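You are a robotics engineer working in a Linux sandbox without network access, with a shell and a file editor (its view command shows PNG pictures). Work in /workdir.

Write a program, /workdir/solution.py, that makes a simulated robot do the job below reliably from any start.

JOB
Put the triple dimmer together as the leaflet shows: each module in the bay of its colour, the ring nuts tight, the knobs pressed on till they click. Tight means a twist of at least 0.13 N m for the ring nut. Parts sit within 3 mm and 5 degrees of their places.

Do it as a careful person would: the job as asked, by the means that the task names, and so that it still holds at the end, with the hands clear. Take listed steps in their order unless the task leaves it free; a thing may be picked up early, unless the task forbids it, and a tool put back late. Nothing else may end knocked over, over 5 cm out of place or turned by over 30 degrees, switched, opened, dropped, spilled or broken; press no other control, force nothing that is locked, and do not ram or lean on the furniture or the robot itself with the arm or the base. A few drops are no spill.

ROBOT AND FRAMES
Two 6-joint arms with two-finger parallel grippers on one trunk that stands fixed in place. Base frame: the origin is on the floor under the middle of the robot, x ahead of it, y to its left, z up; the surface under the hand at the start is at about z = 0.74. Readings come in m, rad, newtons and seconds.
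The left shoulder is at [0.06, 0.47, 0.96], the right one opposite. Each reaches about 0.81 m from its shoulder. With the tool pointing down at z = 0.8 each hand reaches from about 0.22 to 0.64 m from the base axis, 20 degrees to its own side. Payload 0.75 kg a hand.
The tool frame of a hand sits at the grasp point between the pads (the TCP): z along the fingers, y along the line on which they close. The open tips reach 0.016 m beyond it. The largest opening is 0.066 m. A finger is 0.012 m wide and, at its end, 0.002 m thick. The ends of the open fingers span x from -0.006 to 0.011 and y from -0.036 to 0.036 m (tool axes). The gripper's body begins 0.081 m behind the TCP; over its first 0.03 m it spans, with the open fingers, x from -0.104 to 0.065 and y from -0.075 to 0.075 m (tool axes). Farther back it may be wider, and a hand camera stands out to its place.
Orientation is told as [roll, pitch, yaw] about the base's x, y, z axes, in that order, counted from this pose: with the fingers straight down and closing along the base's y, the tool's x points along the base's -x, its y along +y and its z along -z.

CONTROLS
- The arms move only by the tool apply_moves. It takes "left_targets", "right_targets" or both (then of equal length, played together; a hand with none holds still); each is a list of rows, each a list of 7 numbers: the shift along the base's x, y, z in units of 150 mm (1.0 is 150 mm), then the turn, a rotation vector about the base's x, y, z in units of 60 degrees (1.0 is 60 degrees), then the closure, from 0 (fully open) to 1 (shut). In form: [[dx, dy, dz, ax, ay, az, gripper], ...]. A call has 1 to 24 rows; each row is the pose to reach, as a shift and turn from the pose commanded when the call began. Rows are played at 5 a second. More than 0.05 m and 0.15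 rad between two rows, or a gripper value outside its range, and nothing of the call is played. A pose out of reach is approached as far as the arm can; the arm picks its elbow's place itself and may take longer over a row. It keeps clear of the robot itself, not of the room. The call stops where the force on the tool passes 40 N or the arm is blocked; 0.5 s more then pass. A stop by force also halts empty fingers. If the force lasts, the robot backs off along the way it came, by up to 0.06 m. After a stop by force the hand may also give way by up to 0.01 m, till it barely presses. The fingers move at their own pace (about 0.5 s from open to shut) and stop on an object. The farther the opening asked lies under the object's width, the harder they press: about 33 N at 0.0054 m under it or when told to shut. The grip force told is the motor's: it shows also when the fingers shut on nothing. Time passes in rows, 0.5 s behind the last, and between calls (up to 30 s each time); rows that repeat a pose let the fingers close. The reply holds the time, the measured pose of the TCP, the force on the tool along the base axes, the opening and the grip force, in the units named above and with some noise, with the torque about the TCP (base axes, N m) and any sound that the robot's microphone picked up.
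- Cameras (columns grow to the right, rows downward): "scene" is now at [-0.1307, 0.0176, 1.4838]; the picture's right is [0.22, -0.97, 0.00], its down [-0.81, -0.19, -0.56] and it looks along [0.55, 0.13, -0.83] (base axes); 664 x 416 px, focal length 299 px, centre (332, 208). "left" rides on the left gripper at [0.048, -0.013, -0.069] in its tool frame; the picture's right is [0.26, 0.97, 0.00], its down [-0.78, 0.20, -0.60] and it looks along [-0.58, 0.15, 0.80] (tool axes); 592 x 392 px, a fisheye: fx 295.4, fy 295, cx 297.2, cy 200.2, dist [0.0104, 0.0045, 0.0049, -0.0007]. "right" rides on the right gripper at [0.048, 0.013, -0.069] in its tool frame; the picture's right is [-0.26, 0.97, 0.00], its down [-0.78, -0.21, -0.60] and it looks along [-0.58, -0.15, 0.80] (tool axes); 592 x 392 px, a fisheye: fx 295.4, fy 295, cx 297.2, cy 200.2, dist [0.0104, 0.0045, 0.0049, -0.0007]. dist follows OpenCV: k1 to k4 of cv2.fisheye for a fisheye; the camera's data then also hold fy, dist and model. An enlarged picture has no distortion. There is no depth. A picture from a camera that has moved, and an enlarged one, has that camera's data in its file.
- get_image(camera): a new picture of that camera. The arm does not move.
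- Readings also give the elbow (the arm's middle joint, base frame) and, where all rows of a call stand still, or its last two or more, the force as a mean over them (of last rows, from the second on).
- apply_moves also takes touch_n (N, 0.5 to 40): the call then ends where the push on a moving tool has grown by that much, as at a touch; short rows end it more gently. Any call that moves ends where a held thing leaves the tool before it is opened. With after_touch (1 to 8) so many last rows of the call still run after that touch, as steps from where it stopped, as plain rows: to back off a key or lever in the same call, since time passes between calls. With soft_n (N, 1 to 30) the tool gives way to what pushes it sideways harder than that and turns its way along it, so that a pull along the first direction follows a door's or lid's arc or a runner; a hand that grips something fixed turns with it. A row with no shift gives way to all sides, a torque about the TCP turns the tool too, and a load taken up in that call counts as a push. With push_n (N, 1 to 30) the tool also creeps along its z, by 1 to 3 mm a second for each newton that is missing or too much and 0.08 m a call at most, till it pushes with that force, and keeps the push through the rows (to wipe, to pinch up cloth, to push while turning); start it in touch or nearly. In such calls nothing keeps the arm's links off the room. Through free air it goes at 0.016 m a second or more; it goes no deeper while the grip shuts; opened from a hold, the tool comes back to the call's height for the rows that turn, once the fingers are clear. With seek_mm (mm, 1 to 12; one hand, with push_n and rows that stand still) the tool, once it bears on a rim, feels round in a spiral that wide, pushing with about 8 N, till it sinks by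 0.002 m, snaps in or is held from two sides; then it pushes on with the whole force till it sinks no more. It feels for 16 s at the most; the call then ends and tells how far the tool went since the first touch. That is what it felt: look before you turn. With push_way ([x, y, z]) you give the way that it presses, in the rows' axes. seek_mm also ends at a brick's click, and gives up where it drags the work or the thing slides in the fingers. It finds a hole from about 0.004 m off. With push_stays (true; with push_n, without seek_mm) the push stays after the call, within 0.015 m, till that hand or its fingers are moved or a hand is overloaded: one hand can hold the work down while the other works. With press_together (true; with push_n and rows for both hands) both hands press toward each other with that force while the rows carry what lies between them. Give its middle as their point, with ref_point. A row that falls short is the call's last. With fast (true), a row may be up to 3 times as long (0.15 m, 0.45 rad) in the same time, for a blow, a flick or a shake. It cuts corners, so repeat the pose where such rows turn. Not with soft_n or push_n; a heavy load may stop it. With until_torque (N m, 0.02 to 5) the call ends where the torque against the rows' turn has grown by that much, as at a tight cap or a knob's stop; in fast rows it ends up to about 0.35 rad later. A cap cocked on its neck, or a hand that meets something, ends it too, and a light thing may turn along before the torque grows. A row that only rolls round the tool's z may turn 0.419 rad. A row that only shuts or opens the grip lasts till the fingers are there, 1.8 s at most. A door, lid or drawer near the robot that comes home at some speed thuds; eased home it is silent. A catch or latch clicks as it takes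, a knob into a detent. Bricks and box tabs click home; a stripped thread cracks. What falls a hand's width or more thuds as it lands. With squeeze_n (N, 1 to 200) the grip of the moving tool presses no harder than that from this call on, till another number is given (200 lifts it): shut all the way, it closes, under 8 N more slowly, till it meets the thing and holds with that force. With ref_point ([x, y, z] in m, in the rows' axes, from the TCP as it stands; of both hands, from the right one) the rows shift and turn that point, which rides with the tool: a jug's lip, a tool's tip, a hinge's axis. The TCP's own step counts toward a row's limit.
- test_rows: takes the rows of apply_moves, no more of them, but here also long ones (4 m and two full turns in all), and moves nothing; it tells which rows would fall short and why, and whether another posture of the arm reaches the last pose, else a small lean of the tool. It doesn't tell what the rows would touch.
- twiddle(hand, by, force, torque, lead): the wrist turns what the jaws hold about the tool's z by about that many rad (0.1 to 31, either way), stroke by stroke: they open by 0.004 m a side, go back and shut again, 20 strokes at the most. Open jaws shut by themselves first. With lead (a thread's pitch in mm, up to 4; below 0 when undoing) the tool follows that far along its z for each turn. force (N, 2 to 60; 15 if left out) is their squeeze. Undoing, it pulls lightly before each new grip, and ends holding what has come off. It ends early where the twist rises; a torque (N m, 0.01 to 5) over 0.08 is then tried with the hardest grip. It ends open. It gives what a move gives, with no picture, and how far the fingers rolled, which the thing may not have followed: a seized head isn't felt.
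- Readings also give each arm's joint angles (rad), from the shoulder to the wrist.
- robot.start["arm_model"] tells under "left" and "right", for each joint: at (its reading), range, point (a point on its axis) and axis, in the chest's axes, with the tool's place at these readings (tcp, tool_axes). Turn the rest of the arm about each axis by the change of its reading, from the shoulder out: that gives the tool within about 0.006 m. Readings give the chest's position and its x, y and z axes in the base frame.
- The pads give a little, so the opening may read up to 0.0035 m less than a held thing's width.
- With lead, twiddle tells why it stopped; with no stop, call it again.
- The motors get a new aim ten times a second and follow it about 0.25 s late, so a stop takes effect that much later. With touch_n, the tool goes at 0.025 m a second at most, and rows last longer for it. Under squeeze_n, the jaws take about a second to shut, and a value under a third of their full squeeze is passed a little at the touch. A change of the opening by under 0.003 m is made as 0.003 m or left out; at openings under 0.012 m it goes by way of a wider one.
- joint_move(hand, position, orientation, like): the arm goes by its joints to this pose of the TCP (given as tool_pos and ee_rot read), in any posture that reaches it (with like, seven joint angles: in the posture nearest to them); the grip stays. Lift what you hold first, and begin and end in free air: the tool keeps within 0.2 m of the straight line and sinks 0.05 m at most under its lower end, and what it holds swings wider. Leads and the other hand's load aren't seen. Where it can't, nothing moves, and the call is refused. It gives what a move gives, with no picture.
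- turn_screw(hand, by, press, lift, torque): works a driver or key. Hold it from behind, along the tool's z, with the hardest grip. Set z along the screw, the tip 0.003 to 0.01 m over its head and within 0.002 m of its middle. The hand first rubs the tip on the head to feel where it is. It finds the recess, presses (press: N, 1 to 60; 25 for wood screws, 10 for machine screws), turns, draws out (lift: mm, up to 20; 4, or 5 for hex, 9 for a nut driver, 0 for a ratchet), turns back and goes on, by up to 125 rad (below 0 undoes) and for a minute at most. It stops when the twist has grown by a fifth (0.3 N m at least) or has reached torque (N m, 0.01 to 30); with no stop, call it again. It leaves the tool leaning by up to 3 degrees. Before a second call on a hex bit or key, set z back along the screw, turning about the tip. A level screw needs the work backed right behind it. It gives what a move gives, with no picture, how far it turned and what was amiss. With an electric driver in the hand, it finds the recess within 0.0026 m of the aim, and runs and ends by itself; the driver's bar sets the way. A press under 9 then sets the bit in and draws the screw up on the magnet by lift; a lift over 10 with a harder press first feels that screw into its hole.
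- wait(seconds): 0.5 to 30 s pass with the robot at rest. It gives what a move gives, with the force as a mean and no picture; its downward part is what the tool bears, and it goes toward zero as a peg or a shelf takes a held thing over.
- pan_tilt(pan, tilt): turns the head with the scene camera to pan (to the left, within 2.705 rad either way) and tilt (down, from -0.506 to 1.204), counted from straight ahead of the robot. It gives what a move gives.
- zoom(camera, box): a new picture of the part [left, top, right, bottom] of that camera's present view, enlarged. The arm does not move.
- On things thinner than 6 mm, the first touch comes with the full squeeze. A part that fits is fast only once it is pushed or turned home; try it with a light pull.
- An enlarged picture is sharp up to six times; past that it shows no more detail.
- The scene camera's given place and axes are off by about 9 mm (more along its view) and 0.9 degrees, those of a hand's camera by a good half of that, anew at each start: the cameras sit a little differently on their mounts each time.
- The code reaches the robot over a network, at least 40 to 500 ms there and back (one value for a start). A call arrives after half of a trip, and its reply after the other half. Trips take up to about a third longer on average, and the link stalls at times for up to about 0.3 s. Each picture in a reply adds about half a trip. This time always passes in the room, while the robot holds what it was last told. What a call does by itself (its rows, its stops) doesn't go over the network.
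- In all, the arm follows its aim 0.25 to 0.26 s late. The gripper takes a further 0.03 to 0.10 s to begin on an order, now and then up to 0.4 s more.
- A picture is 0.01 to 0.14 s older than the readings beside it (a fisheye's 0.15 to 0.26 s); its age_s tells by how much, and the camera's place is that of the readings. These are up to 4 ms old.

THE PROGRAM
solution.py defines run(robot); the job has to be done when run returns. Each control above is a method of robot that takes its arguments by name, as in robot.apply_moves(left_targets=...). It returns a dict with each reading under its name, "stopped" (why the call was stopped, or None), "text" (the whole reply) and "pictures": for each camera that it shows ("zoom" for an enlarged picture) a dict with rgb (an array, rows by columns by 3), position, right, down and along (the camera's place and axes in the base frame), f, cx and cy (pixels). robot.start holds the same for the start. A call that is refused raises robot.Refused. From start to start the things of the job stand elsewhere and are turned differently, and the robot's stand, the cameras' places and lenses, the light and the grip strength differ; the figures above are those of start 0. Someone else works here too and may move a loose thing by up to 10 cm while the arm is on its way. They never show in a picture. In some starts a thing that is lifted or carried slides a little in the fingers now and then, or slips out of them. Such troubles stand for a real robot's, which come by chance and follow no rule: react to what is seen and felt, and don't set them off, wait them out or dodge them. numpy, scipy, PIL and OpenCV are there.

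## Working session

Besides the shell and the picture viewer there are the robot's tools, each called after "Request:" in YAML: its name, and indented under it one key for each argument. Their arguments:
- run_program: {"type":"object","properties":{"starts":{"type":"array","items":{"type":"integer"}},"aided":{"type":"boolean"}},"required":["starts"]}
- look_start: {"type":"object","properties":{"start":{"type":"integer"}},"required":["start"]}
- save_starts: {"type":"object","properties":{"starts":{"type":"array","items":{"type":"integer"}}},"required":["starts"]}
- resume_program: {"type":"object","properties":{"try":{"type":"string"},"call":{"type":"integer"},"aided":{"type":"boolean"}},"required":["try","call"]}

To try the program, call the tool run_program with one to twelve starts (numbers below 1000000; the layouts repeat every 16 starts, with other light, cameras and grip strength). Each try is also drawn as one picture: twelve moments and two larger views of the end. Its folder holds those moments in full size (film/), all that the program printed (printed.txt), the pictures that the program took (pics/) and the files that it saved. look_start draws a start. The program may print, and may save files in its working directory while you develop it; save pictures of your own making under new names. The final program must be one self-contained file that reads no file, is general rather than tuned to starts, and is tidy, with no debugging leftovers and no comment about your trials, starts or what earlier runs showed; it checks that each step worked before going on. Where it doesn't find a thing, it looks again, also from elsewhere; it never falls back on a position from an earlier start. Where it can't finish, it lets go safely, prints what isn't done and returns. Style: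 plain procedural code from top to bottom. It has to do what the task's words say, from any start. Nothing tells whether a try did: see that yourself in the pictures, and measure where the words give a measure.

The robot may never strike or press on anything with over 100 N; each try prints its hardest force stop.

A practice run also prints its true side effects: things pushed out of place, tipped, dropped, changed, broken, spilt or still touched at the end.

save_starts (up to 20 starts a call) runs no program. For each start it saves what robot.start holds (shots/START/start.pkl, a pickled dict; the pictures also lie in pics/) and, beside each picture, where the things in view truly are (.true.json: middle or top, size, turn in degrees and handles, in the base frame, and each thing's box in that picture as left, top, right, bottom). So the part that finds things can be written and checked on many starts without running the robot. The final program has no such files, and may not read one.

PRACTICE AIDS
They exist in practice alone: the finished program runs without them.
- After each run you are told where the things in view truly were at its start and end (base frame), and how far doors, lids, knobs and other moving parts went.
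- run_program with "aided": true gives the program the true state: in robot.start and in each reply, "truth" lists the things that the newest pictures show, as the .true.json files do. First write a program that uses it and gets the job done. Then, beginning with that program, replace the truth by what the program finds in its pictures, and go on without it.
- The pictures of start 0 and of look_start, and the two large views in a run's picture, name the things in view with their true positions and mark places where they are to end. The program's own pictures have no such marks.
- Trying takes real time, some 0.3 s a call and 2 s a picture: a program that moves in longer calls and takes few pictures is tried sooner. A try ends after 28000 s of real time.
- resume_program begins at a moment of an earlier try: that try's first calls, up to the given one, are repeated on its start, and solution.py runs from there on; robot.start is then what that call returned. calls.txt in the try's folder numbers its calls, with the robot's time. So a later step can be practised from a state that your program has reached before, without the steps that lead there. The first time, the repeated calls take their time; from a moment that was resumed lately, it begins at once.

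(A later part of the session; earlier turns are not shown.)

```bash
cd /workdir && cat dev/p0*.py dev/p1*.py
```

```text
"""Assembles the triple dimmer: modules, shield, face plate, ring nuts, knobs."""
import itertools

import cv2
import numpy as np
from numpy.linalg import inv, norm
from scipy.optimize import least_squares
from scipy.spatial import ConvexHull
from scipy.spatial.transform import Rotation

MM = 0.001
DEG = np.pi / 180
X, Y, Z = np.eye(3)
HANDS = ("left", "right")

state = {}
arms = {}


# ---------------------------------------------------------------- geometry

def turn(vector):
    return Rotation.from_rotvec(np.reshape(vector, (-1, 3))).as_matrix().reshape(*np.shape(vector), 3)


def turn_vector(matrix):
    return Rotation.from_matrix(matrix).as_rotvec()


def frame(rotation=np.eye(3), origin=(0, 0, 0)):
    rotation, origin = np.asarray(rotation), np.asarray(origin)
    pose = np.zeros(np.broadcast_shapes(rotation.shape[:-2], origin.shape[:-1]) + (4, 4))
    pose[..., :3, :3], pose[..., :3, 3], pose[..., 3, 3] = rotation, origin, 1
    return pose


def shift(x=0.0, y=0.0, z=0.0):
    return frame(origin=(x, y, z))


def spin(axis, angle):
    return frame(turn(np.multiply.outer(angle, axis)))


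def twist(six):
    return frame(turn(six[3:]), six[:3])


def untwist(pose):
    return np.r_[pose[:3, 3], turn_vector(pose[:3, :3])]


def carry(pose, points):
    """Points given in a frame (or in each of many frames), in the frame's parent."""
    points = np.asarray(points, float)
    if points.ndim == 1:
        return pose[..., :3, :3] @ points + pose[..., :3, 3]
    return points @ np.swapaxes(pose[..., :3, :3], -1, -2) + pose[..., None, :3, 3]


def unit(vector):
    return vector / (norm(vector, axis=-1, keepdims=True) + 1e-12)


def angle_between(a, b):
    return np.arccos(np.clip(np.sum(unit(a) * unit(b), -1), -1, 1))


def heading(vector):
    return np.arctan2(vector[..., 1], vector[..., 0])


def grid(*axes):
    return np.stack(np.meshgrid(*axes, indexing="ij"), -1).reshape(-1, len(axes))


def span(half, step):
    return np.arange(-round(half / step), round(half / step) + 1) * step


# ---------------------------------------------------------------- arms

TOOL_DOWN = np.diag([-1.0, 1.0, -1.0])
FLANGE = turn(-90 * DEG * Y) @ TOOL_DOWN
JOINT_LOW = np.array([-1.6, -1.0, 0.56, -1.9, 0.15, -2.99])
JOINT_HIGH = np.array([2.0, 1.22, 2.75, 1.9, 2.19, 2.99])
JOINT_FRICTION = np.array([2.2, 2.1, 7.1, 3.0, 3.2, 2.6]) * 1e-3
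JOINT_FRICTION_PER_SAG = np.array([0, 0.59, 0, 0, 0, 0])
JOINT_SOFTNESS = np.array([3.0, 1.0, 1.0, 5.3, 2.5, 5.0])
JOINT_STIFFNESS = 240.0
FULL_OPENING = 66 * MM


def command(name, **arguments):
    reply = getattr(state["robot"], name)(**arguments)
    if "left_tool_pos" in reply:
        state["reading"] = reply
        state["sounds"] += [text for text in reply["text"].splitlines() if text.startswith("heard")]
    return reply


def read_pose(hand):
    reading = state["reading"]
    rotation = Rotation.from_euler("xyz", reading[hand + "_ee_rot"]).as_matrix() @ TOOL_DOWN
    return frame(rotation, reading[hand + "_tool_pos"])


def camera_pose(picture):
    axes = np.array([picture["right"], picture["down"], picture["along"]]).T
    return frame(Rotation.from_matrix(axes).as_matrix(), picture["position"])


def set_up_arm(hand, start):
    model = start["arm_model"][hand]
    points = np.array(model["point"]) + start["chest position"]
    upper = points[3] - points[1]
    arms[hand] = {
        "side": 1 if hand == "left" else -1,
        "signs": np.array([1, 0, 0, 1, 0, 1]) * (np.sign(model["axis"][0][2]) - 1) + 1,
        "shoulder": points[1],
        "lengths": (norm(upper), norm(points[5] - points[3]),
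                    norm(np.subtract(model["tcp"], model["point"][5]))),
        "crank": angle_between(upper, Z) - model["at"][1],
        "mount": inv(read_pose(hand)) @ camera_pose(start["pictures"][hand]),
        "errors": np.zeros(18),
        "closure": 0.0,
        "held": None,
        "unsure": False,
    }
    arms[hand]["aim"] = joints_now(hand) + lead(hand, joints_now(hand), 0)


def forward(hand, joints):
    """Tool pose for joint angles, as the robot reckons it."""
    arm = arms[hand]
    upper, fore, tool_length = arm["lengths"]
    q = np.moveaxis(joints * arm["signs"], -1, 0)
    elbow = spin(Z, q[0]) @ spin(Y, q[1] + arm["crank"]) @ shift(z=upper)
    wrist = elbow @ spin(Y, q[2] - 90 * DEG - arm["crank"]) @ shift(x=fore)
    tip = wrist @ spin(X, q[3]) @ spin(Y, q[4]) @ spin(X, q[5]) @ frame(FLANGE, tool_length * X)
    return frame(origin=arm["shoulder"]) @ tip


def backward(hand, pose):
    """Joint angles (elbow up) for a tool pose, as the robot reckons it."""
    arm = arms[hand]
    upper, fore, tool_length = arm["lengths"]
    wrist = pose[..., :3, 3] - tool_length * pose[..., :3, 2] - arm["shoulder"]
    reach = norm(wrist, axis=-1)
    lift = np.arccos(np.clip((upper**2 + reach**2 - fore**2) / (2 * upper * reach), -1, 1))
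    bend = np.arccos(np.clip((reach**2 - upper**2 - fore**2) / (2 * upper * fore), -1, 1))
    q0, q1 = heading(wrist), angle_between(wrist, Z) - lift - arm["crank"]
    q2 = bend + arm["crank"]
    forearm = (spin(Z, q0) @ spin(Y, q1 + q2 - 90 * DEG))[..., :3, :3]
    rest = np.swapaxes(forearm, -1, -2) @ pose[..., :3, :3] @ FLANGE.T
    q3 = np.arctan2(rest[..., 1, 0], -rest[..., 2, 0])
    q4 = np.arccos(np.clip(rest[..., 0, 0], -1, 1))
    q5 = np.arctan2(rest[..., 0, 1], rest[..., 0, 2])
    return np.stack([q0, q1, q2, q3, q4, q5], -1) * arm["signs"]


def true_pose(hand, joints, errors=None):
    """Tool pose corrected for the joints' offsets and for the place of the arm's foot."""
    errors = arms[hand]["errors"] if errors is None else errors
    return twist(errors[6:12]) @ forward(hand, joints + errors[:6])


def eye_mount(hand, errors=None):
    errors = arms[hand]["errors"] if errors is None else errors
    return arms[hand]["mount"] @ twist(errors[12:])


def joints_for(hand, pose):
    errors = arms[hand]["errors"]
    return backward(hand, inv(twist(errors[6:12])) @ pose) - errors[:6]


def joint_margin(joints):
    return np.minimum(joints - JOINT_LOW, JOINT_HIGH - joints).min(-1)


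def joints_now(hand):
    return backward(hand, read_pose(hand))


def tool_now(hand):
    return true_pose(hand, joints_now(hand))


def opening(hand):
    return state["reading"][hand + "_grip_width"]


def slopes(function, joints):
    """Change of a function of the joint angles with each joint."""
    joints = joints[..., None, :]
    return (function(joints + 1e-6 * np.eye(6)) - function(joints)) / 1e-6


def lead(hand, joints, ways):
    """How far the aim must lie beyond the joints to carry the arm's weight and move them these ways."""
    upper, _, tool_length = arms[hand]["lengths"]

    def energy(q):
        tool = forward(hand, q)
        elbow = upper * np.cos(q[..., 1] + arms[hand]["crank"])
        wrist = tool[..., 2, 3] - tool_length * tool[..., 2, 2]
        return 0.0193 * elbow + 0.0296 * wrist + 0.00165 * tool[..., 2, 2]

    sag = JOINT_SOFTNESS * slopes(energy, joints)
    return sag + ways * (JOINT_FRICTION + JOINT_FRICTION_PER_SAG * np.abs(sag))


def pushing(hand, joints, force):
    """The aim with which the arm, standing at these joint angles, pushes with a force."""
    pose = true_pose(hand, joints)
    ahead = joints_for(hand, shift(*unit(force) * MM) @ pose) - joints_for(hand, pose)
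    torques = slopes(lambda q: true_pose(hand, q)[..., :3, 3] @ force, joints)
    return joints + lead(hand, joints, np.clip(ahead / 3e-4, -1, 1)) + JOINT_SOFTNESS * torques / JOINT_STIFFNESS


def subdivide(hand, path, stride, swing):
    """Joint waypoints after the first, so close that the tool shifts and turns no more than given."""
    poses = forward(hand, path)
    turns = turn_vector(poses[1:, :3, :3] @ np.swapaxes(poses[:-1, :3, :3], 1, 2))
    sizes = np.maximum(norm(np.diff(poses[:, :3, 3], axis=0), axis=1) / stride, norm(turns, axis=1) / swing)
    steps = np.abs(np.diff(path, axis=0))
    sizes = np.where(steps[:, :5].max(1) < 1e-9, steps[:, 5] / 0.41, sizes)
    return np.vstack([np.linspace(a, b, int(size) + 2)[1:] for a, b, size in zip(path, path[1:], sizes)])


def send(hand, aims, **options):
    """Plays joint aims as rows, and keeps track of the aim that the robot is left with."""
    arm = arms[hand]
    aims = subdivide(hand, np.vstack([arm["aim"], aims]), 0.047, 0.143)
    for batch in np.array_split(aims, (len(aims) + 23) // 24):
        origin, poses = forward(hand, arm["aim"]), forward(hand, batch)
        rows = np.c_[(poses[:, :3, 3] - origin[:3, 3]) / 0.15,
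                     turn_vector(poses[:, :3, :3] @ origin[:3, :3].T) / (60 * DEG),
                     np.full(len(batch), arm["closure"])]
        reply = command("apply_moves", **{hand + "_targets": rows.tolist()}, **options)
        if reply["stopped"]:
            arm.update(aim=joints_now(hand) + lead(hand, joints_now(hand), 0), unsure=True)
            break
        arm["aim"] = batch[-1]
    return reply


def follow(hand, path, stride=0.035, swing=0.11, **options):
    """Runs along joint waypoints, with the aim leading so that the joints truly get there."""
    start = joints_now(hand)
    path = np.vstack([start, path])
    distinct = np.abs(np.diff(path, axis=0)).max(1) > 1e-5
    path = subdivide(hand, path[np.r_[True, distinct[:-1], distinct[-1] or not distinct.any()]], stride, swing)
    ways = np.clip(np.diff(np.vstack([start, path]), axis=0) / 3e-4, -1, 1)
    aims = path + lead(hand, path, ways)
    settling = 3 if np.abs(path[-1] - np.vstack([start, path])[-2]).max() > 0.025 else 1
    return send(hand, [*aims, *[aims[-1]] * settling], **options)


def anchor(hand):
    """Sets the aim anew by the joints, where it is no longer known. The hand must be in free air."""
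    joints = joints_now(hand)
    aim = joints + lead(hand, joints, 0)
    pose = forward(hand, aim)
    like = np.array(state["reading"][hand + "_joint angles"])
    try:
        command("joint_move", hand=hand, position=pose[:3, 3].tolist(), like=like.tolist(),
                orientation=Rotation.from_matrix(pose[:3, :3] @ TOOL_DOWN).as_euler("xyz").tolist())
        arms[hand].update(aim=aim, unsure=False)
    except state["robot"].Refused as refusal:
        print("The aim could not be set anew:", refusal)


def between(start, goal, count):
    """Poses along the straight way from start to goal, both included."""
    share = np.linspace(0, 1, count)[:, None]
    rotation = turn(share * turn_vector(goal[:3, :3] @ start[:3, :3].T)) @ start[:3, :3]
    return frame(rotation, start[:3, 3] + share * (goal[:3, 3] - start[:3, 3]))


def glide(hand, goal, stride=0.012):
    """Moves the tool straight to a pose."""
    start = tool_now(hand)
    count = 2 + int(norm(goal[:3, 3] - start[:3, 3]) / stride)
    return follow(hand, joints_for(hand, between(start, goal, count)[1:]), stride * 1.2)


def set_jaws(hand, width, **options):
    """Opens or shuts the jaws while the arm pushes no way."""
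    arms[hand]["closure"] = float(np.clip(1 - width / FULL_OPENING, 0, 1))
    return send(hand, [pushing(hand, joints_now(hand), 0 * Z)] * 3, **options)


def rise(hand, height):
    """Lifts the tool straight up out of a touch."""
    glide(hand, shift(z=height) @ tool_now(hand))
    if arms[hand]["unsure"]:
        anchor(hand)


def come_down(hand, goal, heights):
    """Lowers the tool onto a pose by way of some heights (mm), till it is held up; gives its miss."""
    for height in heights:
        target = shift(z=height * MM) @ goal
        reply = glide(hand, target, stride=0.006)
        log("    down", height, mm(tool_now(hand)[:3, 3] - target[:3, 3]), reply["stopped"] or "") #DBG
        if reply["stopped"] or tool_now(hand)[2, 3] - target[2, 3] > 4.5 * MM:
            break
    return tool_now(hand)[:3, 3] - goal[:3, 3] - heights[-1] * MM * Z


def settle_on(hand, goal, heights):
    """Lowers the tool onto a pose, and again where it comes to rest well off it; gives its miss."""
    for _ in range(3):
        miss = come_down(hand, goal, heights)
        if norm(miss) < 2 * MM or arms[hand]["unsure"]:
            break
        heights = heights[-1] + 8, heights[-1]
    return miss
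```

```bash
cd /workdir && cat dev/p7*.py dev/p8*.py
```

```text
# ---------------------------------------------------------------- planning how to hold and move a part

ALL_ROUND = span(np.pi, 15 * DEG)[1:]
STROKE_STEP = 5 * DEG
NUT_WIDTH = 19.7
HOLD = np.dtype([("tool", float, (4, 4)), ("heading", float), ("lean", float), ("width", float), ("flaw", float)])


def holds_for(headings, leans, width, height, depth, offset, flaw=0.0):
    """Ways to hold a part: the tool's pose in the part's frame for each heading and lean (degrees). The jaws pinch
    its axis at a height, at a depth of the tool and, when they lean, offset to their lower corner (mm)."""
    headings, leans = grid(headings, np.unique(np.r_[leans, np.negative(leans)]) * DEG).T
    pad = np.stack(np.broadcast_arrays(3 - offset * np.clip(leans / (35 * DEG), -1, 1), 0, depth), -1)
    holds = np.zeros(len(leans), HOLD)
    holds["tool"] = shift(z=height * MM) @ attitude(headings, leans) @ frame(origin=-pad * MM)
    holds["heading"], holds["lean"], holds["width"], holds["flaw"] = headings, leans, width * MM, flaw
    return holds


ENDWISE, SIDEWISE = (-np.pi / 2, np.pi / 2), (0, np.pi)
MODULE["holds"] = np.r_[holds_for(ALL_ROUND, range(0, 56, 5), 10, 34.5, 11, 0),
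                        holds_for(ENDWISE, range(0, 181, 5), 44, 13, 11, 0),
                        holds_for(SIDEWISE, range(0, 181, 5), 26, 13, 11, 0)]
KNOB["holds"] = holds_for(ALL_ROUND, range(0, 181, 5), 30, 12.5, 11, 0)
NUT["holds"] = np.r_[holds_for(ALL_ROUND, range(0, 56, 5), NUT_WIDTH, 2, 16, 5),
                     holds_for(ALL_ROUND, range(60, 91, 5), NUT_WIDTH, 4, 13, 0)]
PLATE["holds"] = np.r_[holds_for(ENDWISE, range(0, 51, 5), 58, 1.5, 13, 2),
                       holds_for(ENDWISE, range(0, 51, 5), 58, 1, 16, 5, flaw=1)]


def gape(width):
    """How wide the jaws stand round a thing of this width before they shut."""
    return min(width + 13 * MM, FULL_OPENING)


def hold_costs(hand, part, poses, holds, costs=0.0):
    """Adds what it costs to come straight down onto the part in each pose and hold; infinite where the arm can't.
    The longer the part has waited for a way, the less room the hand is given to spare."""
    tools = poses @ holds["tool"]
    lean, slant = angle_between(tools[..., :3, 2], -Z), tools[..., 2, 1]
    costs = costs + holds["flaw"] + lean**2 + 6 * slant**2
    costs = np.where((lean < 56 * DEG) & (np.abs(slant) < 0.52), costs, np.inf)
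    chosen = np.isfinite(costs)
    if not chosen.any():
        return costs
    tools, widths, more = tools[chosen], np.broadcast_to(holds["width"], costs.shape)[chosen], costs[chosen]
    joints = joints_for(hand, tools)
    margin = np.minimum(joint_margin(joints), joint_margin(joints_for(hand, shift(z=0.05) @ tools)))
    more += np.where(margin > 0.03, 0.05 / (margin.clip(0) + 0.02) + 0.02 * np.abs(joints[:, 5]), np.inf)
    more += 1.2 * (0.95 - joints[:, 2]).clip(0)
    for failed in state["failures"]:
        more += 1.5 * (norm((inv(failed) @ tools - np.eye(4)) * (1, 1, 1, 15), axis=(1, 2)) < 0.6)
    more[np.argsort(more)[1500:]] = np.inf
    (board, *others), leeway = obstacles(part), min(part["waits"], 3) * 2 * MM
    for width in np.unique(widths):
        some, balls = np.isfinite(more) & (widths == width), hand_balls(gape(width))
        room = leeway + np.min([clearance(tools[some], balls[balls[:, 2] < -0.03], [board]),
                                *(clearance(shift(z=up) @ tools[some], balls, others, 0) for up in (0, 0.025))], 0)
        free = np.minimum(room, leeway / 3 + clearance(tools[some], balls, [board])) > 0.3 * MM
        more[some] += np.where(free, 0.004 / (room.clip(0) + 0.003), np.inf)
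    costs[chosen] = more
    return costs


def cheapest_move(part, pose, tip, steepest, count, places_for):
    """The hand, hold and place that best take a part from a pose to where its axis is tipped by so much.
    places_for gives the places that go with some holds, and what it costs to go on from each."""
    holds, best = part["kind"]["holds"], {"cost": np.inf}
    leans = np.abs((holds["lean"] + tip + np.pi) % (2 * np.pi) - np.pi)
    usable = (leans < steepest) & ((tip == 0) | (holds["width"] > 15 * MM))
    holds, leans = holds[usable], leans[usable]
    for hand in HANDS:
        picks = hold_costs(hand, part, pose, holds)
        chosen = np.argsort(picks + leans**2)[:min(count, np.isfinite(picks).sum())]
        if len(chosen):
            places, onward = places_for(hand, holds[chosen])
            way = norm(places[..., :3, 3] - pose[:3, 3], axis=-1)
            costs = hold_costs(hand, part, places, holds[chosen], picks[chosen] + onward + 0.5 * way)
            row, column = np.unravel_index(costs.argmin(), costs.shape)
            if costs.min() < best["cost"]:
                place = np.broadcast_to(places, (*costs.shape, 4, 4))[row, column]
                best = {"cost": costs.min(), "hand": hand, "hold": holds[chosen[column]], "place": place}
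    return best


def free_spots(part):
    """Places on the board, in the head camera's plain view, where a part can be put down for a while."""
    places = grid(np.arange(-0.1, 0.11, 0.05), np.arange(-0.08, 0.29, 0.06), [0])
    places = carry(state["housing"], places[(places[:, 0] < 0) | (places[:, 1] > 0.12)])
    room = clearance(frame(origin=places), np.array([[0, 0, 0.008, 0]]), obstacles(part)[1:], 0)
    return places[room > min(0.05, np.sort(room)[-7])]


def resting_places(kind, holds, tip, spots):
    """For each spot and heading, the poses in which a part in these holds rests upright (tip 0) or lying."""
    half = kind["bodies"][0][0]
    lying = half[0] if kind["round"] else np.where(holds["width"] > 30 * MM, half[1], half[0])
    rises = frame(origin=np.outer(np.broadcast_to(lying if tip else half[-1], len(holds)), Z) * MM)
    ways = rises @ spin(Y, tip) @ spin(Z, -holds["heading"]) @ shift(z=-kind["middle"] * MM)
    return (frame(origin=spots)[:, None] @ spin(Z, ALL_ROUND)).reshape(-1, 1, 4, 4) @ ways


def plan(part, goals):
    """The next move of a part: to one of its goals, else to stand on the board, else to lie there the handier."""
    kind, pose = part["kind"], part["pose"]

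    def final_move(start):
        steepest = (51 if kind is PLATE else 36) * DEG
        return cheapest_move(part, start, 0.0, steepest, 400, lambda *_: (goals[:, None], 0.0))

    def standing(_, holds):
        return resting_places(kind, holds, 0.0, spots), np.repeat(onward, len(ALL_ROUND))[:, None]

    def lying(hand, holds):
        places = resting_places(kind, holds, tip, spots)
        halfway = kind["holds"][np.isclose(np.abs(kind["holds"]["lean"]), 45 * DEG) & (kind["holds"]["width"] > 15 * MM)]
        return places, hold_costs(hand, part, places[:, :, None], halfway).min(2)

    move = dict(final_move(pose), final=True)
    if move["cost"] > 3.2 and kind is not PLATE:
        spots = free_spots(part)
        onward = [final_move(shift(*spot))["cost"] for spot in spots]
        staged = cheapest_move(part, pose, 0.0, 56 * DEG, 16, standing)
        move = dict(staged, final=False) if staged["cost"] < move["cost"] else move
        for tip in (-90 * DEG, 90 * DEG) if move["cost"] > 5.5 else ():
            staged = cheapest_move(part, pose, tip, 56 * DEG, 3, lying)
            staged["cost"] += min(onward) + 1.5
            move = dict(staged, final=False) if staged["cost"] < move["cost"] else move
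    return move if move["cost"] < np.inf else None


def plan_strokes(nut, seat, hands, holds):
    """The hand, and the tool's poses along a clockwise arc about a nut, that serve best for turning it."""
    poses, best = seat @ spin(Z, -np.arange(72) * STROKE_STEP), (-np.inf, None, None)
    for hand, hold in itertools.product(hands, holds):
        costs, tools = hold_costs(hand, nut, poses, hold), poses @ hold["tool"]
        joints = joints_for(hand, tools)
        linked = np.abs(np.roll(joints, -1, 0) - joints).max(1) < 0.3
        for first in np.flatnonzero(np.isfinite(costs)):
            arc = (first + np.arange(36)) % 72
            arc = arc[np.cumprod(np.isfinite(costs[arc]) & np.r_[True, linked[arc[:-1]]]) > 0]
            worth = np.log(len(arc)) - costs[arc].mean() - abs(hold["lean"])
            if len(arc) > 8 and worth > best[0]:
                best = worth, hand, tools[arc]
    return best[1:]


# ---------------------------------------------------------------- moving the parts

HOVER = 45 * MM
SEAT_HEIGHTS = {**dict.fromkeys(COLOURS, 3), "shield": 29, "face plate": 32, "nut": 42, "knob": 37}
SQUEEZES = {**dict.fromkeys(COLOURS, 20), "shield": 20, "face plate": 33, "nut": 33, "knob": 33}
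THREAD_LENGTH, THREAD_TURNS = 6.2 * MM, 6.2

# The heights (mm) over its seat by which a part comes down: through free air, then past the edges it may meet.
MODULE["descent"] = (36, 30), (20, 11, 4, -1)
PLATE["descent"] = (37, 31), (22, 14, 8, 2)
NUT["descent"] = (26, 19), (10, 3, -1)
KNOB["descent"] = (31, 23), (15, 8)


def grip(hand, width, squeeze):
    """Shuts the jaws; tells whether they met something of this width."""
    set_jaws(hand, 0, squeeze_n=squeeze)
    command("wait", seconds=0.5)
    log("  grip", mm(opening(hand)), state["reading"][hand + "_gripper_force"]) #DBG
    return abs(opening(hand) + 1.5 * MM - width) < 2.5 * MM


def let_go(hand, width):
    set_jaws(hand, gape(width))
    arms[hand]["held"] = None
    rise(hand, HOVER)


def release(hand):
    """Lets the held part go where it is."""
    part = arms[hand]["held"]
    part.update(pose=tool_now(hand) @ part["in_hand"], seen_from=np.eye(3))
    let_go(hand, part["width"])


def still_held(hand):
    """Looks how the held part now sits in the jaws; tells whether it is there to be seen."""
    part = arms[hand]["held"]
    if opening(hand) < part["width"] - 6 * MM:
        log("  LOST", part["name"], mm(opening(hand))) #DBG
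        let_go(hand, part["width"])
        return False
    for slide, swing in ((2 * MM, 0.08), (5 * MM, 0.25)):
        tool = tool_now(hand)
        spread = [slide, 0.7 * MM, slide, 0.03, swing, 0.03 if part["width"] > 15 * MM else 0.08]
        pose = look_again(hand, part, tool @ part["in_hand"], tool @ shift(z=12 * MM), spread)
        if pose is not None:
            part["in_hand"] = inv(tool_now(hand)) @ pose
            return True
    return False


def pick(hand, part, hold):
    """Takes a part in a hold and lifts it; tells whether the hand has it."""
    set_jaws(hand, gape(hold["width"]))
    if not go_to(hand, shift(z=HOVER) @ part["pose"] @ hold["tool"]):
        return False
    spread = [2.5 * MM, 2.5 * MM, 0.5 * MM, 0.01, 0.01, 0.04]
    pose = look_again(hand, part, part["pose"], shift(*middle_of(part)), spread)
    if pose is None:
        return False
    miss = settle_on(hand, pose @ hold["tool"], (22, 8, -hold["flaw"]))
    if norm(miss) > 4 * MM or not grip(hand, hold["width"], SQUEEZES[part["name"]]):
        state["failures"].append(pose @ hold["tool"])
        let_go(hand, hold["width"])
        return False
    in_hand = inv(tool_now(hand)) @ pose
    in_hand[1, 3] = inv(hold["tool"])[1, 3]
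    part.update(pose=pose, in_hand=in_hand, width=hold["width"])
    arms[hand]["held"] = part
    rise(hand, 30 * MM)
    return still_held(hand)


def bring_over(hand, place):
    """Carries the held part to above a place; tells whether it came along."""
    part = arms[hand]["held"]
    arrived = go_to(hand, shift(z=HOVER) @ place @ inv(part["in_hand"]))
    return still_held(hand) and arrived


def put_down(hand, place):
    """Sets the held part down at a place on the bench; tells whether it went as planned."""
    part = arms[hand]["held"]
    brought = bring_over(hand, place)
    if arms[hand]["held"]:
        come_down(hand, place @ inv(part["in_hand"]), (22, 8, -0.5))
        release(hand)
    return brought


def feel_round(hand, goal):
    """Rubs a part that stands on an edge round and round over its place, with a light push."""
    here = tool_now(hand)
    angles = np.linspace(0, 4 * np.pi, 21)
    offsets = 3 * MM * np.sin(angles / 4)[:, None] * carry(spin(Z, angles), X)
    poses = frame(origin=offsets + (goal - here)[:3, 3] * (1, 1, 0) - 3 * MM * Z) @ here
    follow(hand, joints_for(hand, poses))


def insert(hand, goal, kind):
    """Lowers the held part into its seat; tells whether it went all the way."""
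    approach, entry = kind["descent"]
    come_down(hand, goal, approach)
    for _ in range(3):
        height = (tool_now(hand) - goal)[2, 3] / MM
        miss = come_down(hand, goal, [it for it in entry[:-1] if it < height - 2] + [entry[-1]])
        if miss[2] < 4 * MM:
            return True
        if arms[hand]["unsure"]:
            break
        log("  held up", mm(miss)) #DBG
        feel_round(hand, goal)
    return False


def install(hand, seat):
    """Takes the held part to a seat in the housing and lowers it in; gives the place where it is in, if it is."""
    part = arms[hand]["held"]
    for _ in range(3):
        if not bring_over(hand, state["housing"] @ seat):
            break
        housing = state["housing"]
        if part["kind"] is not PLATE:
            picture = take_close_up(hand, carry(housing, (0, seat[1, 3] / 2, 0.03)), 0.085)
            load = bodies_of(dict(part, pose=picture["tool"] @ part["in_hand"]))
            housing = measure_housing(dict(picture, screens=picture["screens"] + screens(load, -MM)), 0.004)
        if insert(hand, housing @ seat @ inv(part["in_hand"]), part["kind"]):
            return housing @ seat
        rise(hand, HOVER)
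    return None


def sits_at(part, place):
    offset = inv(place) @ part["pose"]
    square = part["kind"]["round"] or abs(offset[1, 0]) < 4.5 * DEG
    log("  sits", part["name"], mm(offset[:3, 3]), dg(angle_between(offset[:3, 2], Z)), dg(offset[1, 0])) #DBG
    return norm(offset[:3, 3]) < 3 * MM and angle_between(offset[:3, 2], Z) < 4.5 * DEG and square


def seen_at(hand, part, place):
    """Looks whether a part that the hand has just left sits at a place."""
    part["pose"] = place
    pose = look_again(hand, part, place, shift(*middle_of(part)), [1.2 * MM, 1.2 * MM, 3 * MM, 0.02, 0.02, 0.04])
    if pose is not None:
        part["pose"] = pose
    return pose is not None and sits_at(part, place)


# ---------------------------------------------------------------- tightening the nuts and pressing the knobs

def swivel(hand, seat, angle, **options):
    """Turns the tool clockwise about a seat's axis, bearing down a little; gives the angle that it made."""
    start = tool_now(hand)
    angles = np.linspace(0, angle, int(angle / 0.135) + 2)[1:]
    poses = shift(z=-2.5 * MM) @ seat @ spin(Z, -angles) @ inv(seat) @ start
    reply = follow(hand, joints_for(hand, poses), swing=0.143, **options) #DBG
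    follow(hand, joints_for(hand, poses), swing=0.143, **options) #FIN
    log_stroke(hand, seat, start, reply) #DBG
    return -turn_vector(tool_now(hand)[:3, :3] @ start[:3, :3].T)[2]


def tighten(nut, seat):
    """Runs a nut down its bush stroke by stroke, till a fresh grip can't turn it on; tells whether it got so far."""
    place, width = state["housing"] @ seat, NUT_WIDTH * MM
    hand, arc = plan_strokes(nut, place, HANDS, holds_for([0], range(0, 36, 5), NUT_WIDTH, -2.3, 16, 5))
    if hand is None:
        return False
    set_jaws(hand, gape(width))
    if not go_to(hand, shift(z=HOVER) @ arc[0]):
        return False
    reach, snug, tight = (len(arc) - 1) * STROKE_STEP, False, False
    log("  strokes", hand, dg(reach), "lean", dg(angle_between(arc[0][:3, 2], -Z))) #DBG
    settle_on(hand, arc[0], (22, 8, 0))
    for _ in range(int((THREAD_TURNS + 2) * 2 * np.pi / reach) + 4):
        if not grip(hand, width, SQUEEZES["nut"]):
            break
        limit = min(0.15, 0.02 + 0.0045 * state["reading"][hand + "_gripper_force"])
        made = swivel(hand, place, reach, until_torque=limit)
        clear_of_plate = (tool_now(hand) - arc[0])[2, 3] > -3.5 * MM
        tight = snug and arms[hand]["unsure"] and made < 0.45 and clear_of_plate
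        if tight:
            break
        snug = arms[hand]["unsure"]
        if snug:
            swivel(hand, place, 0.2)
        set_jaws(hand, gape(width))
        rise(hand, 20 * MM if snug else 7 * MM)
        back = shift(z=8 * MM) @ arc[max(0, int(made / STROKE_STEP))::-1]
        follow(hand, joints_for(hand, back[::-1][::3][::-1]), swing=0.143)
        settle_on(hand, arc[0], [0])
    let_go(hand, width)
    bottom = place @ shift(z=-THREAD_LENGTH)
    return tight and (seen_at(hand, nut, bottom) or inspect(nut) and sits_at(nut, bottom))


def press(hand, forces):
    """Pushes straight down harder and harder till a knob clicks; tells whether it did."""
    for force in forces:
        if not clicked():
            reply = send(hand, [pushing(hand, joints_now(hand), -force * Z)] * 4) #DBG
            send(hand, [pushing(hand, joints_now(hand), -force * Z)] * 4) #FIN
            log("  press", force, reply[hand + "_contact_force"], mm(tool_now(hand)[2, 3] - BOARD_TOP), state["sounds"]) #DBG
    return clicked()


def clicked():
    return any("snap" in sound or "click" in sound for sound in state["sounds"])


def press_on_top(knob):
    """Presses a knob home with the tips of the shut fingers; tells whether it clicked."""
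    holds = holds_for(ALL_ROUND, range(0, 36, 5), 0, 27, 16, 5)
    costs = np.array([hold_costs(hand, knob, knob["pose"], holds) for hand in HANDS])
    if costs.min() == np.inf:
        return False
    side, best = np.unravel_index(costs.argmin(), costs.shape)
    hand, tool = HANDS[side], knob["pose"] @ holds[best]["tool"]
    set_jaws(hand, 0, squeeze_n=SQUEEZES["knob"])
    if go_to(hand, shift(z=HOVER) @ tool):
        come_down(hand, tool, (20, 8, 0, -6))
        press(hand, (6, 10, 14, 18, 22))
        rise(hand, HOVER)
    return clicked()


# ---------------------------------------------------------------- the job

def free_seats(name):
    """The seats that still wait for a part of this name, in the housing's frame."""
    places = [state["bays"][name]] if name in COLOURS else [0] if KINDS[name] is PLATE else BAYS
    taken = [round(part["seat"][1, 3] / MM) for part in state["parts"] if part["name"] == name and "seat" in part]
    return [shift(0, y * MM, SEAT_HEIGHTS[name] * MM) for y in places if y not in taken]


def seat_under(part):
    """The free seat in which a part already sits, a nut anywhere along its thread; else None."""
    for seat in free_seats(part["name"]):
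        place = state["housing"] @ seat
        sunk = np.clip((place - part["pose"])[2, 3], 0, THREAD_LENGTH) if part["kind"] is NUT else 0
        if sits_at(part, place @ shift(z=-sunk)):
            return seat
    return None


def make_fast(part, seat):
    """Tightens or presses home a part that sits in its seat, and ticks it off if that worked."""
    if part["kind"] is NUT:
        fast, seat = tighten(part, seat), seat @ shift(z=-THREAD_LENGTH)
    else:
        fast = part["kind"] is not KNOB or clicked() or press_on_top(part)
    log("FAST" if fast else "NOT FAST", part["name"]) #DBG
    if fast:
        part.update(seat=seat, pose=state["housing"] @ seat)
        state["sounds"].clear()


def put_in(hand, seat):
    """Puts the held part into its seat; tells whether it got there."""
    part, reach = arms[hand]["held"], 0
    if part["kind"] is NUT:
        hold = np.array([(inv(part["in_hand"]), 0, 0, part["width"], 0)], HOLD)
        arc = plan_strokes(part, state["housing"] @ seat, [hand], hold)[1]
        if arc is not None:
            seat, reach = inv(state["housing"]) @ arc[0] @ part["in_hand"], (len(arc) - 1) * STROKE_STEP
    place = install(hand, seat)
    if place is None:
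        return False
    if reach:
        swivel(hand, tool_now(hand) @ part["in_hand"], reach, until_torque=0.15)
    if part["kind"] is KNOB:
        press(hand, (4, 8, 12, 15))
    release(hand)
    if seen_at(hand, part, place):
        make_fast(part, seat)
    return True


def advance(part):
    """Moves a part on by one step toward being fast in its seat; tells whether things are as they were thought."""
    if not inspect(part):
        return False
    seat = seat_under(part)
    if seat is not None:
        make_fast(part, seat)
        return True
    ways = spin(Z, ALL_ROUND if part["kind"]["round"] else np.array([0, np.pi]))
    goals = np.concatenate([state["housing"] @ seat @ ways for seat in free_seats(part["name"])])
    move = plan(part, goals)
    log_move(part, move) #DBG
    if move is None:
        part["waits"] += 1
        return True
    hand, seat = move["hand"], inv(state["housing"]) @ move["place"]
    done = pick(hand, part, move["hold"])
    done = done and (put_in(hand, seat) if move["final"] else put_down(hand, move["place"]))
    if arms[hand]["held"]:
        state["failures"].append(part["pose"] @ move["hold"]["tool"])
        put_down(hand, part["pose"])
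    return done


def precedence(part):
    """Parts on the housing come first, then the nearest; those that wait for a way come last."""
    return part["waits"], norm(carry(inv(state["housing"]), middle_of(part)) * (1, 0.3, 0))


def fit_all(names):
    """Brings all parts of these names to their seats; tells whether each is there and fast."""
    for _ in range(24):
        wanted = [name for name in names if free_seats(name)]
        if not wanted:
            return True
        loose = [part for part in state["parts"] if part["name"] in wanted and "seat" not in part]
        if loose:
            part = min(loose, key=precedence)
            if not advance(part):
                log("SETBACK") #DBG
                survey([part["name"]])
        else:
            survey(wanted)
            if all(missing(name) == len(free_seats(name)) for name in wanted):
                search(wanted[0])
        log_step() #DBG
    return False


def prepare():
    """Finds the housing and the parts, and calibrates the arms; tells whether that worked."""
    for hand in HANDS:
        park(hand)
    housing, overview, close = find_housing()
    if housing is None:
        return False
    state["housing"], state["white", "scene"] = housing, white_of(close, housing)
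    state["bays"] = bay_colours(close)
    log("bays", state["bays"]) #DBG
    spot_clutter(overview)
    survey()
    return all(calibrate(hand) or calibrate(hand) for hand in HANDS)


def run(robot):
    state.update(robot=robot, start=robot.start, reading=robot.start, scene_fix=np.eye(4),
                 parts=[], clutter=[], failures=[], ghosts=[], sounds=[])
    for hand in HANDS:
        set_up_arm(hand, robot.start)
    steps = [("modules", COLOURS), ("shield", ["shield"]), ("face plate", ["face plate"]),
             ("ring nuts", ["nut"]), ("knobs", ["knob"])]
    try:
        ready = prepare()
        log_step() #DBG
        while ready and steps and fit_all(steps[0][1]):
            steps.pop(0)
        for hand in HANDS:
            park(hand)
    except robot.Refused as refusal:
        print("A move was refused:", refusal)
    print("Not done: " + ", ".join(step[0] for step in steps) if steps else "The dimmer is put together.")
    log_end() #DBG
```

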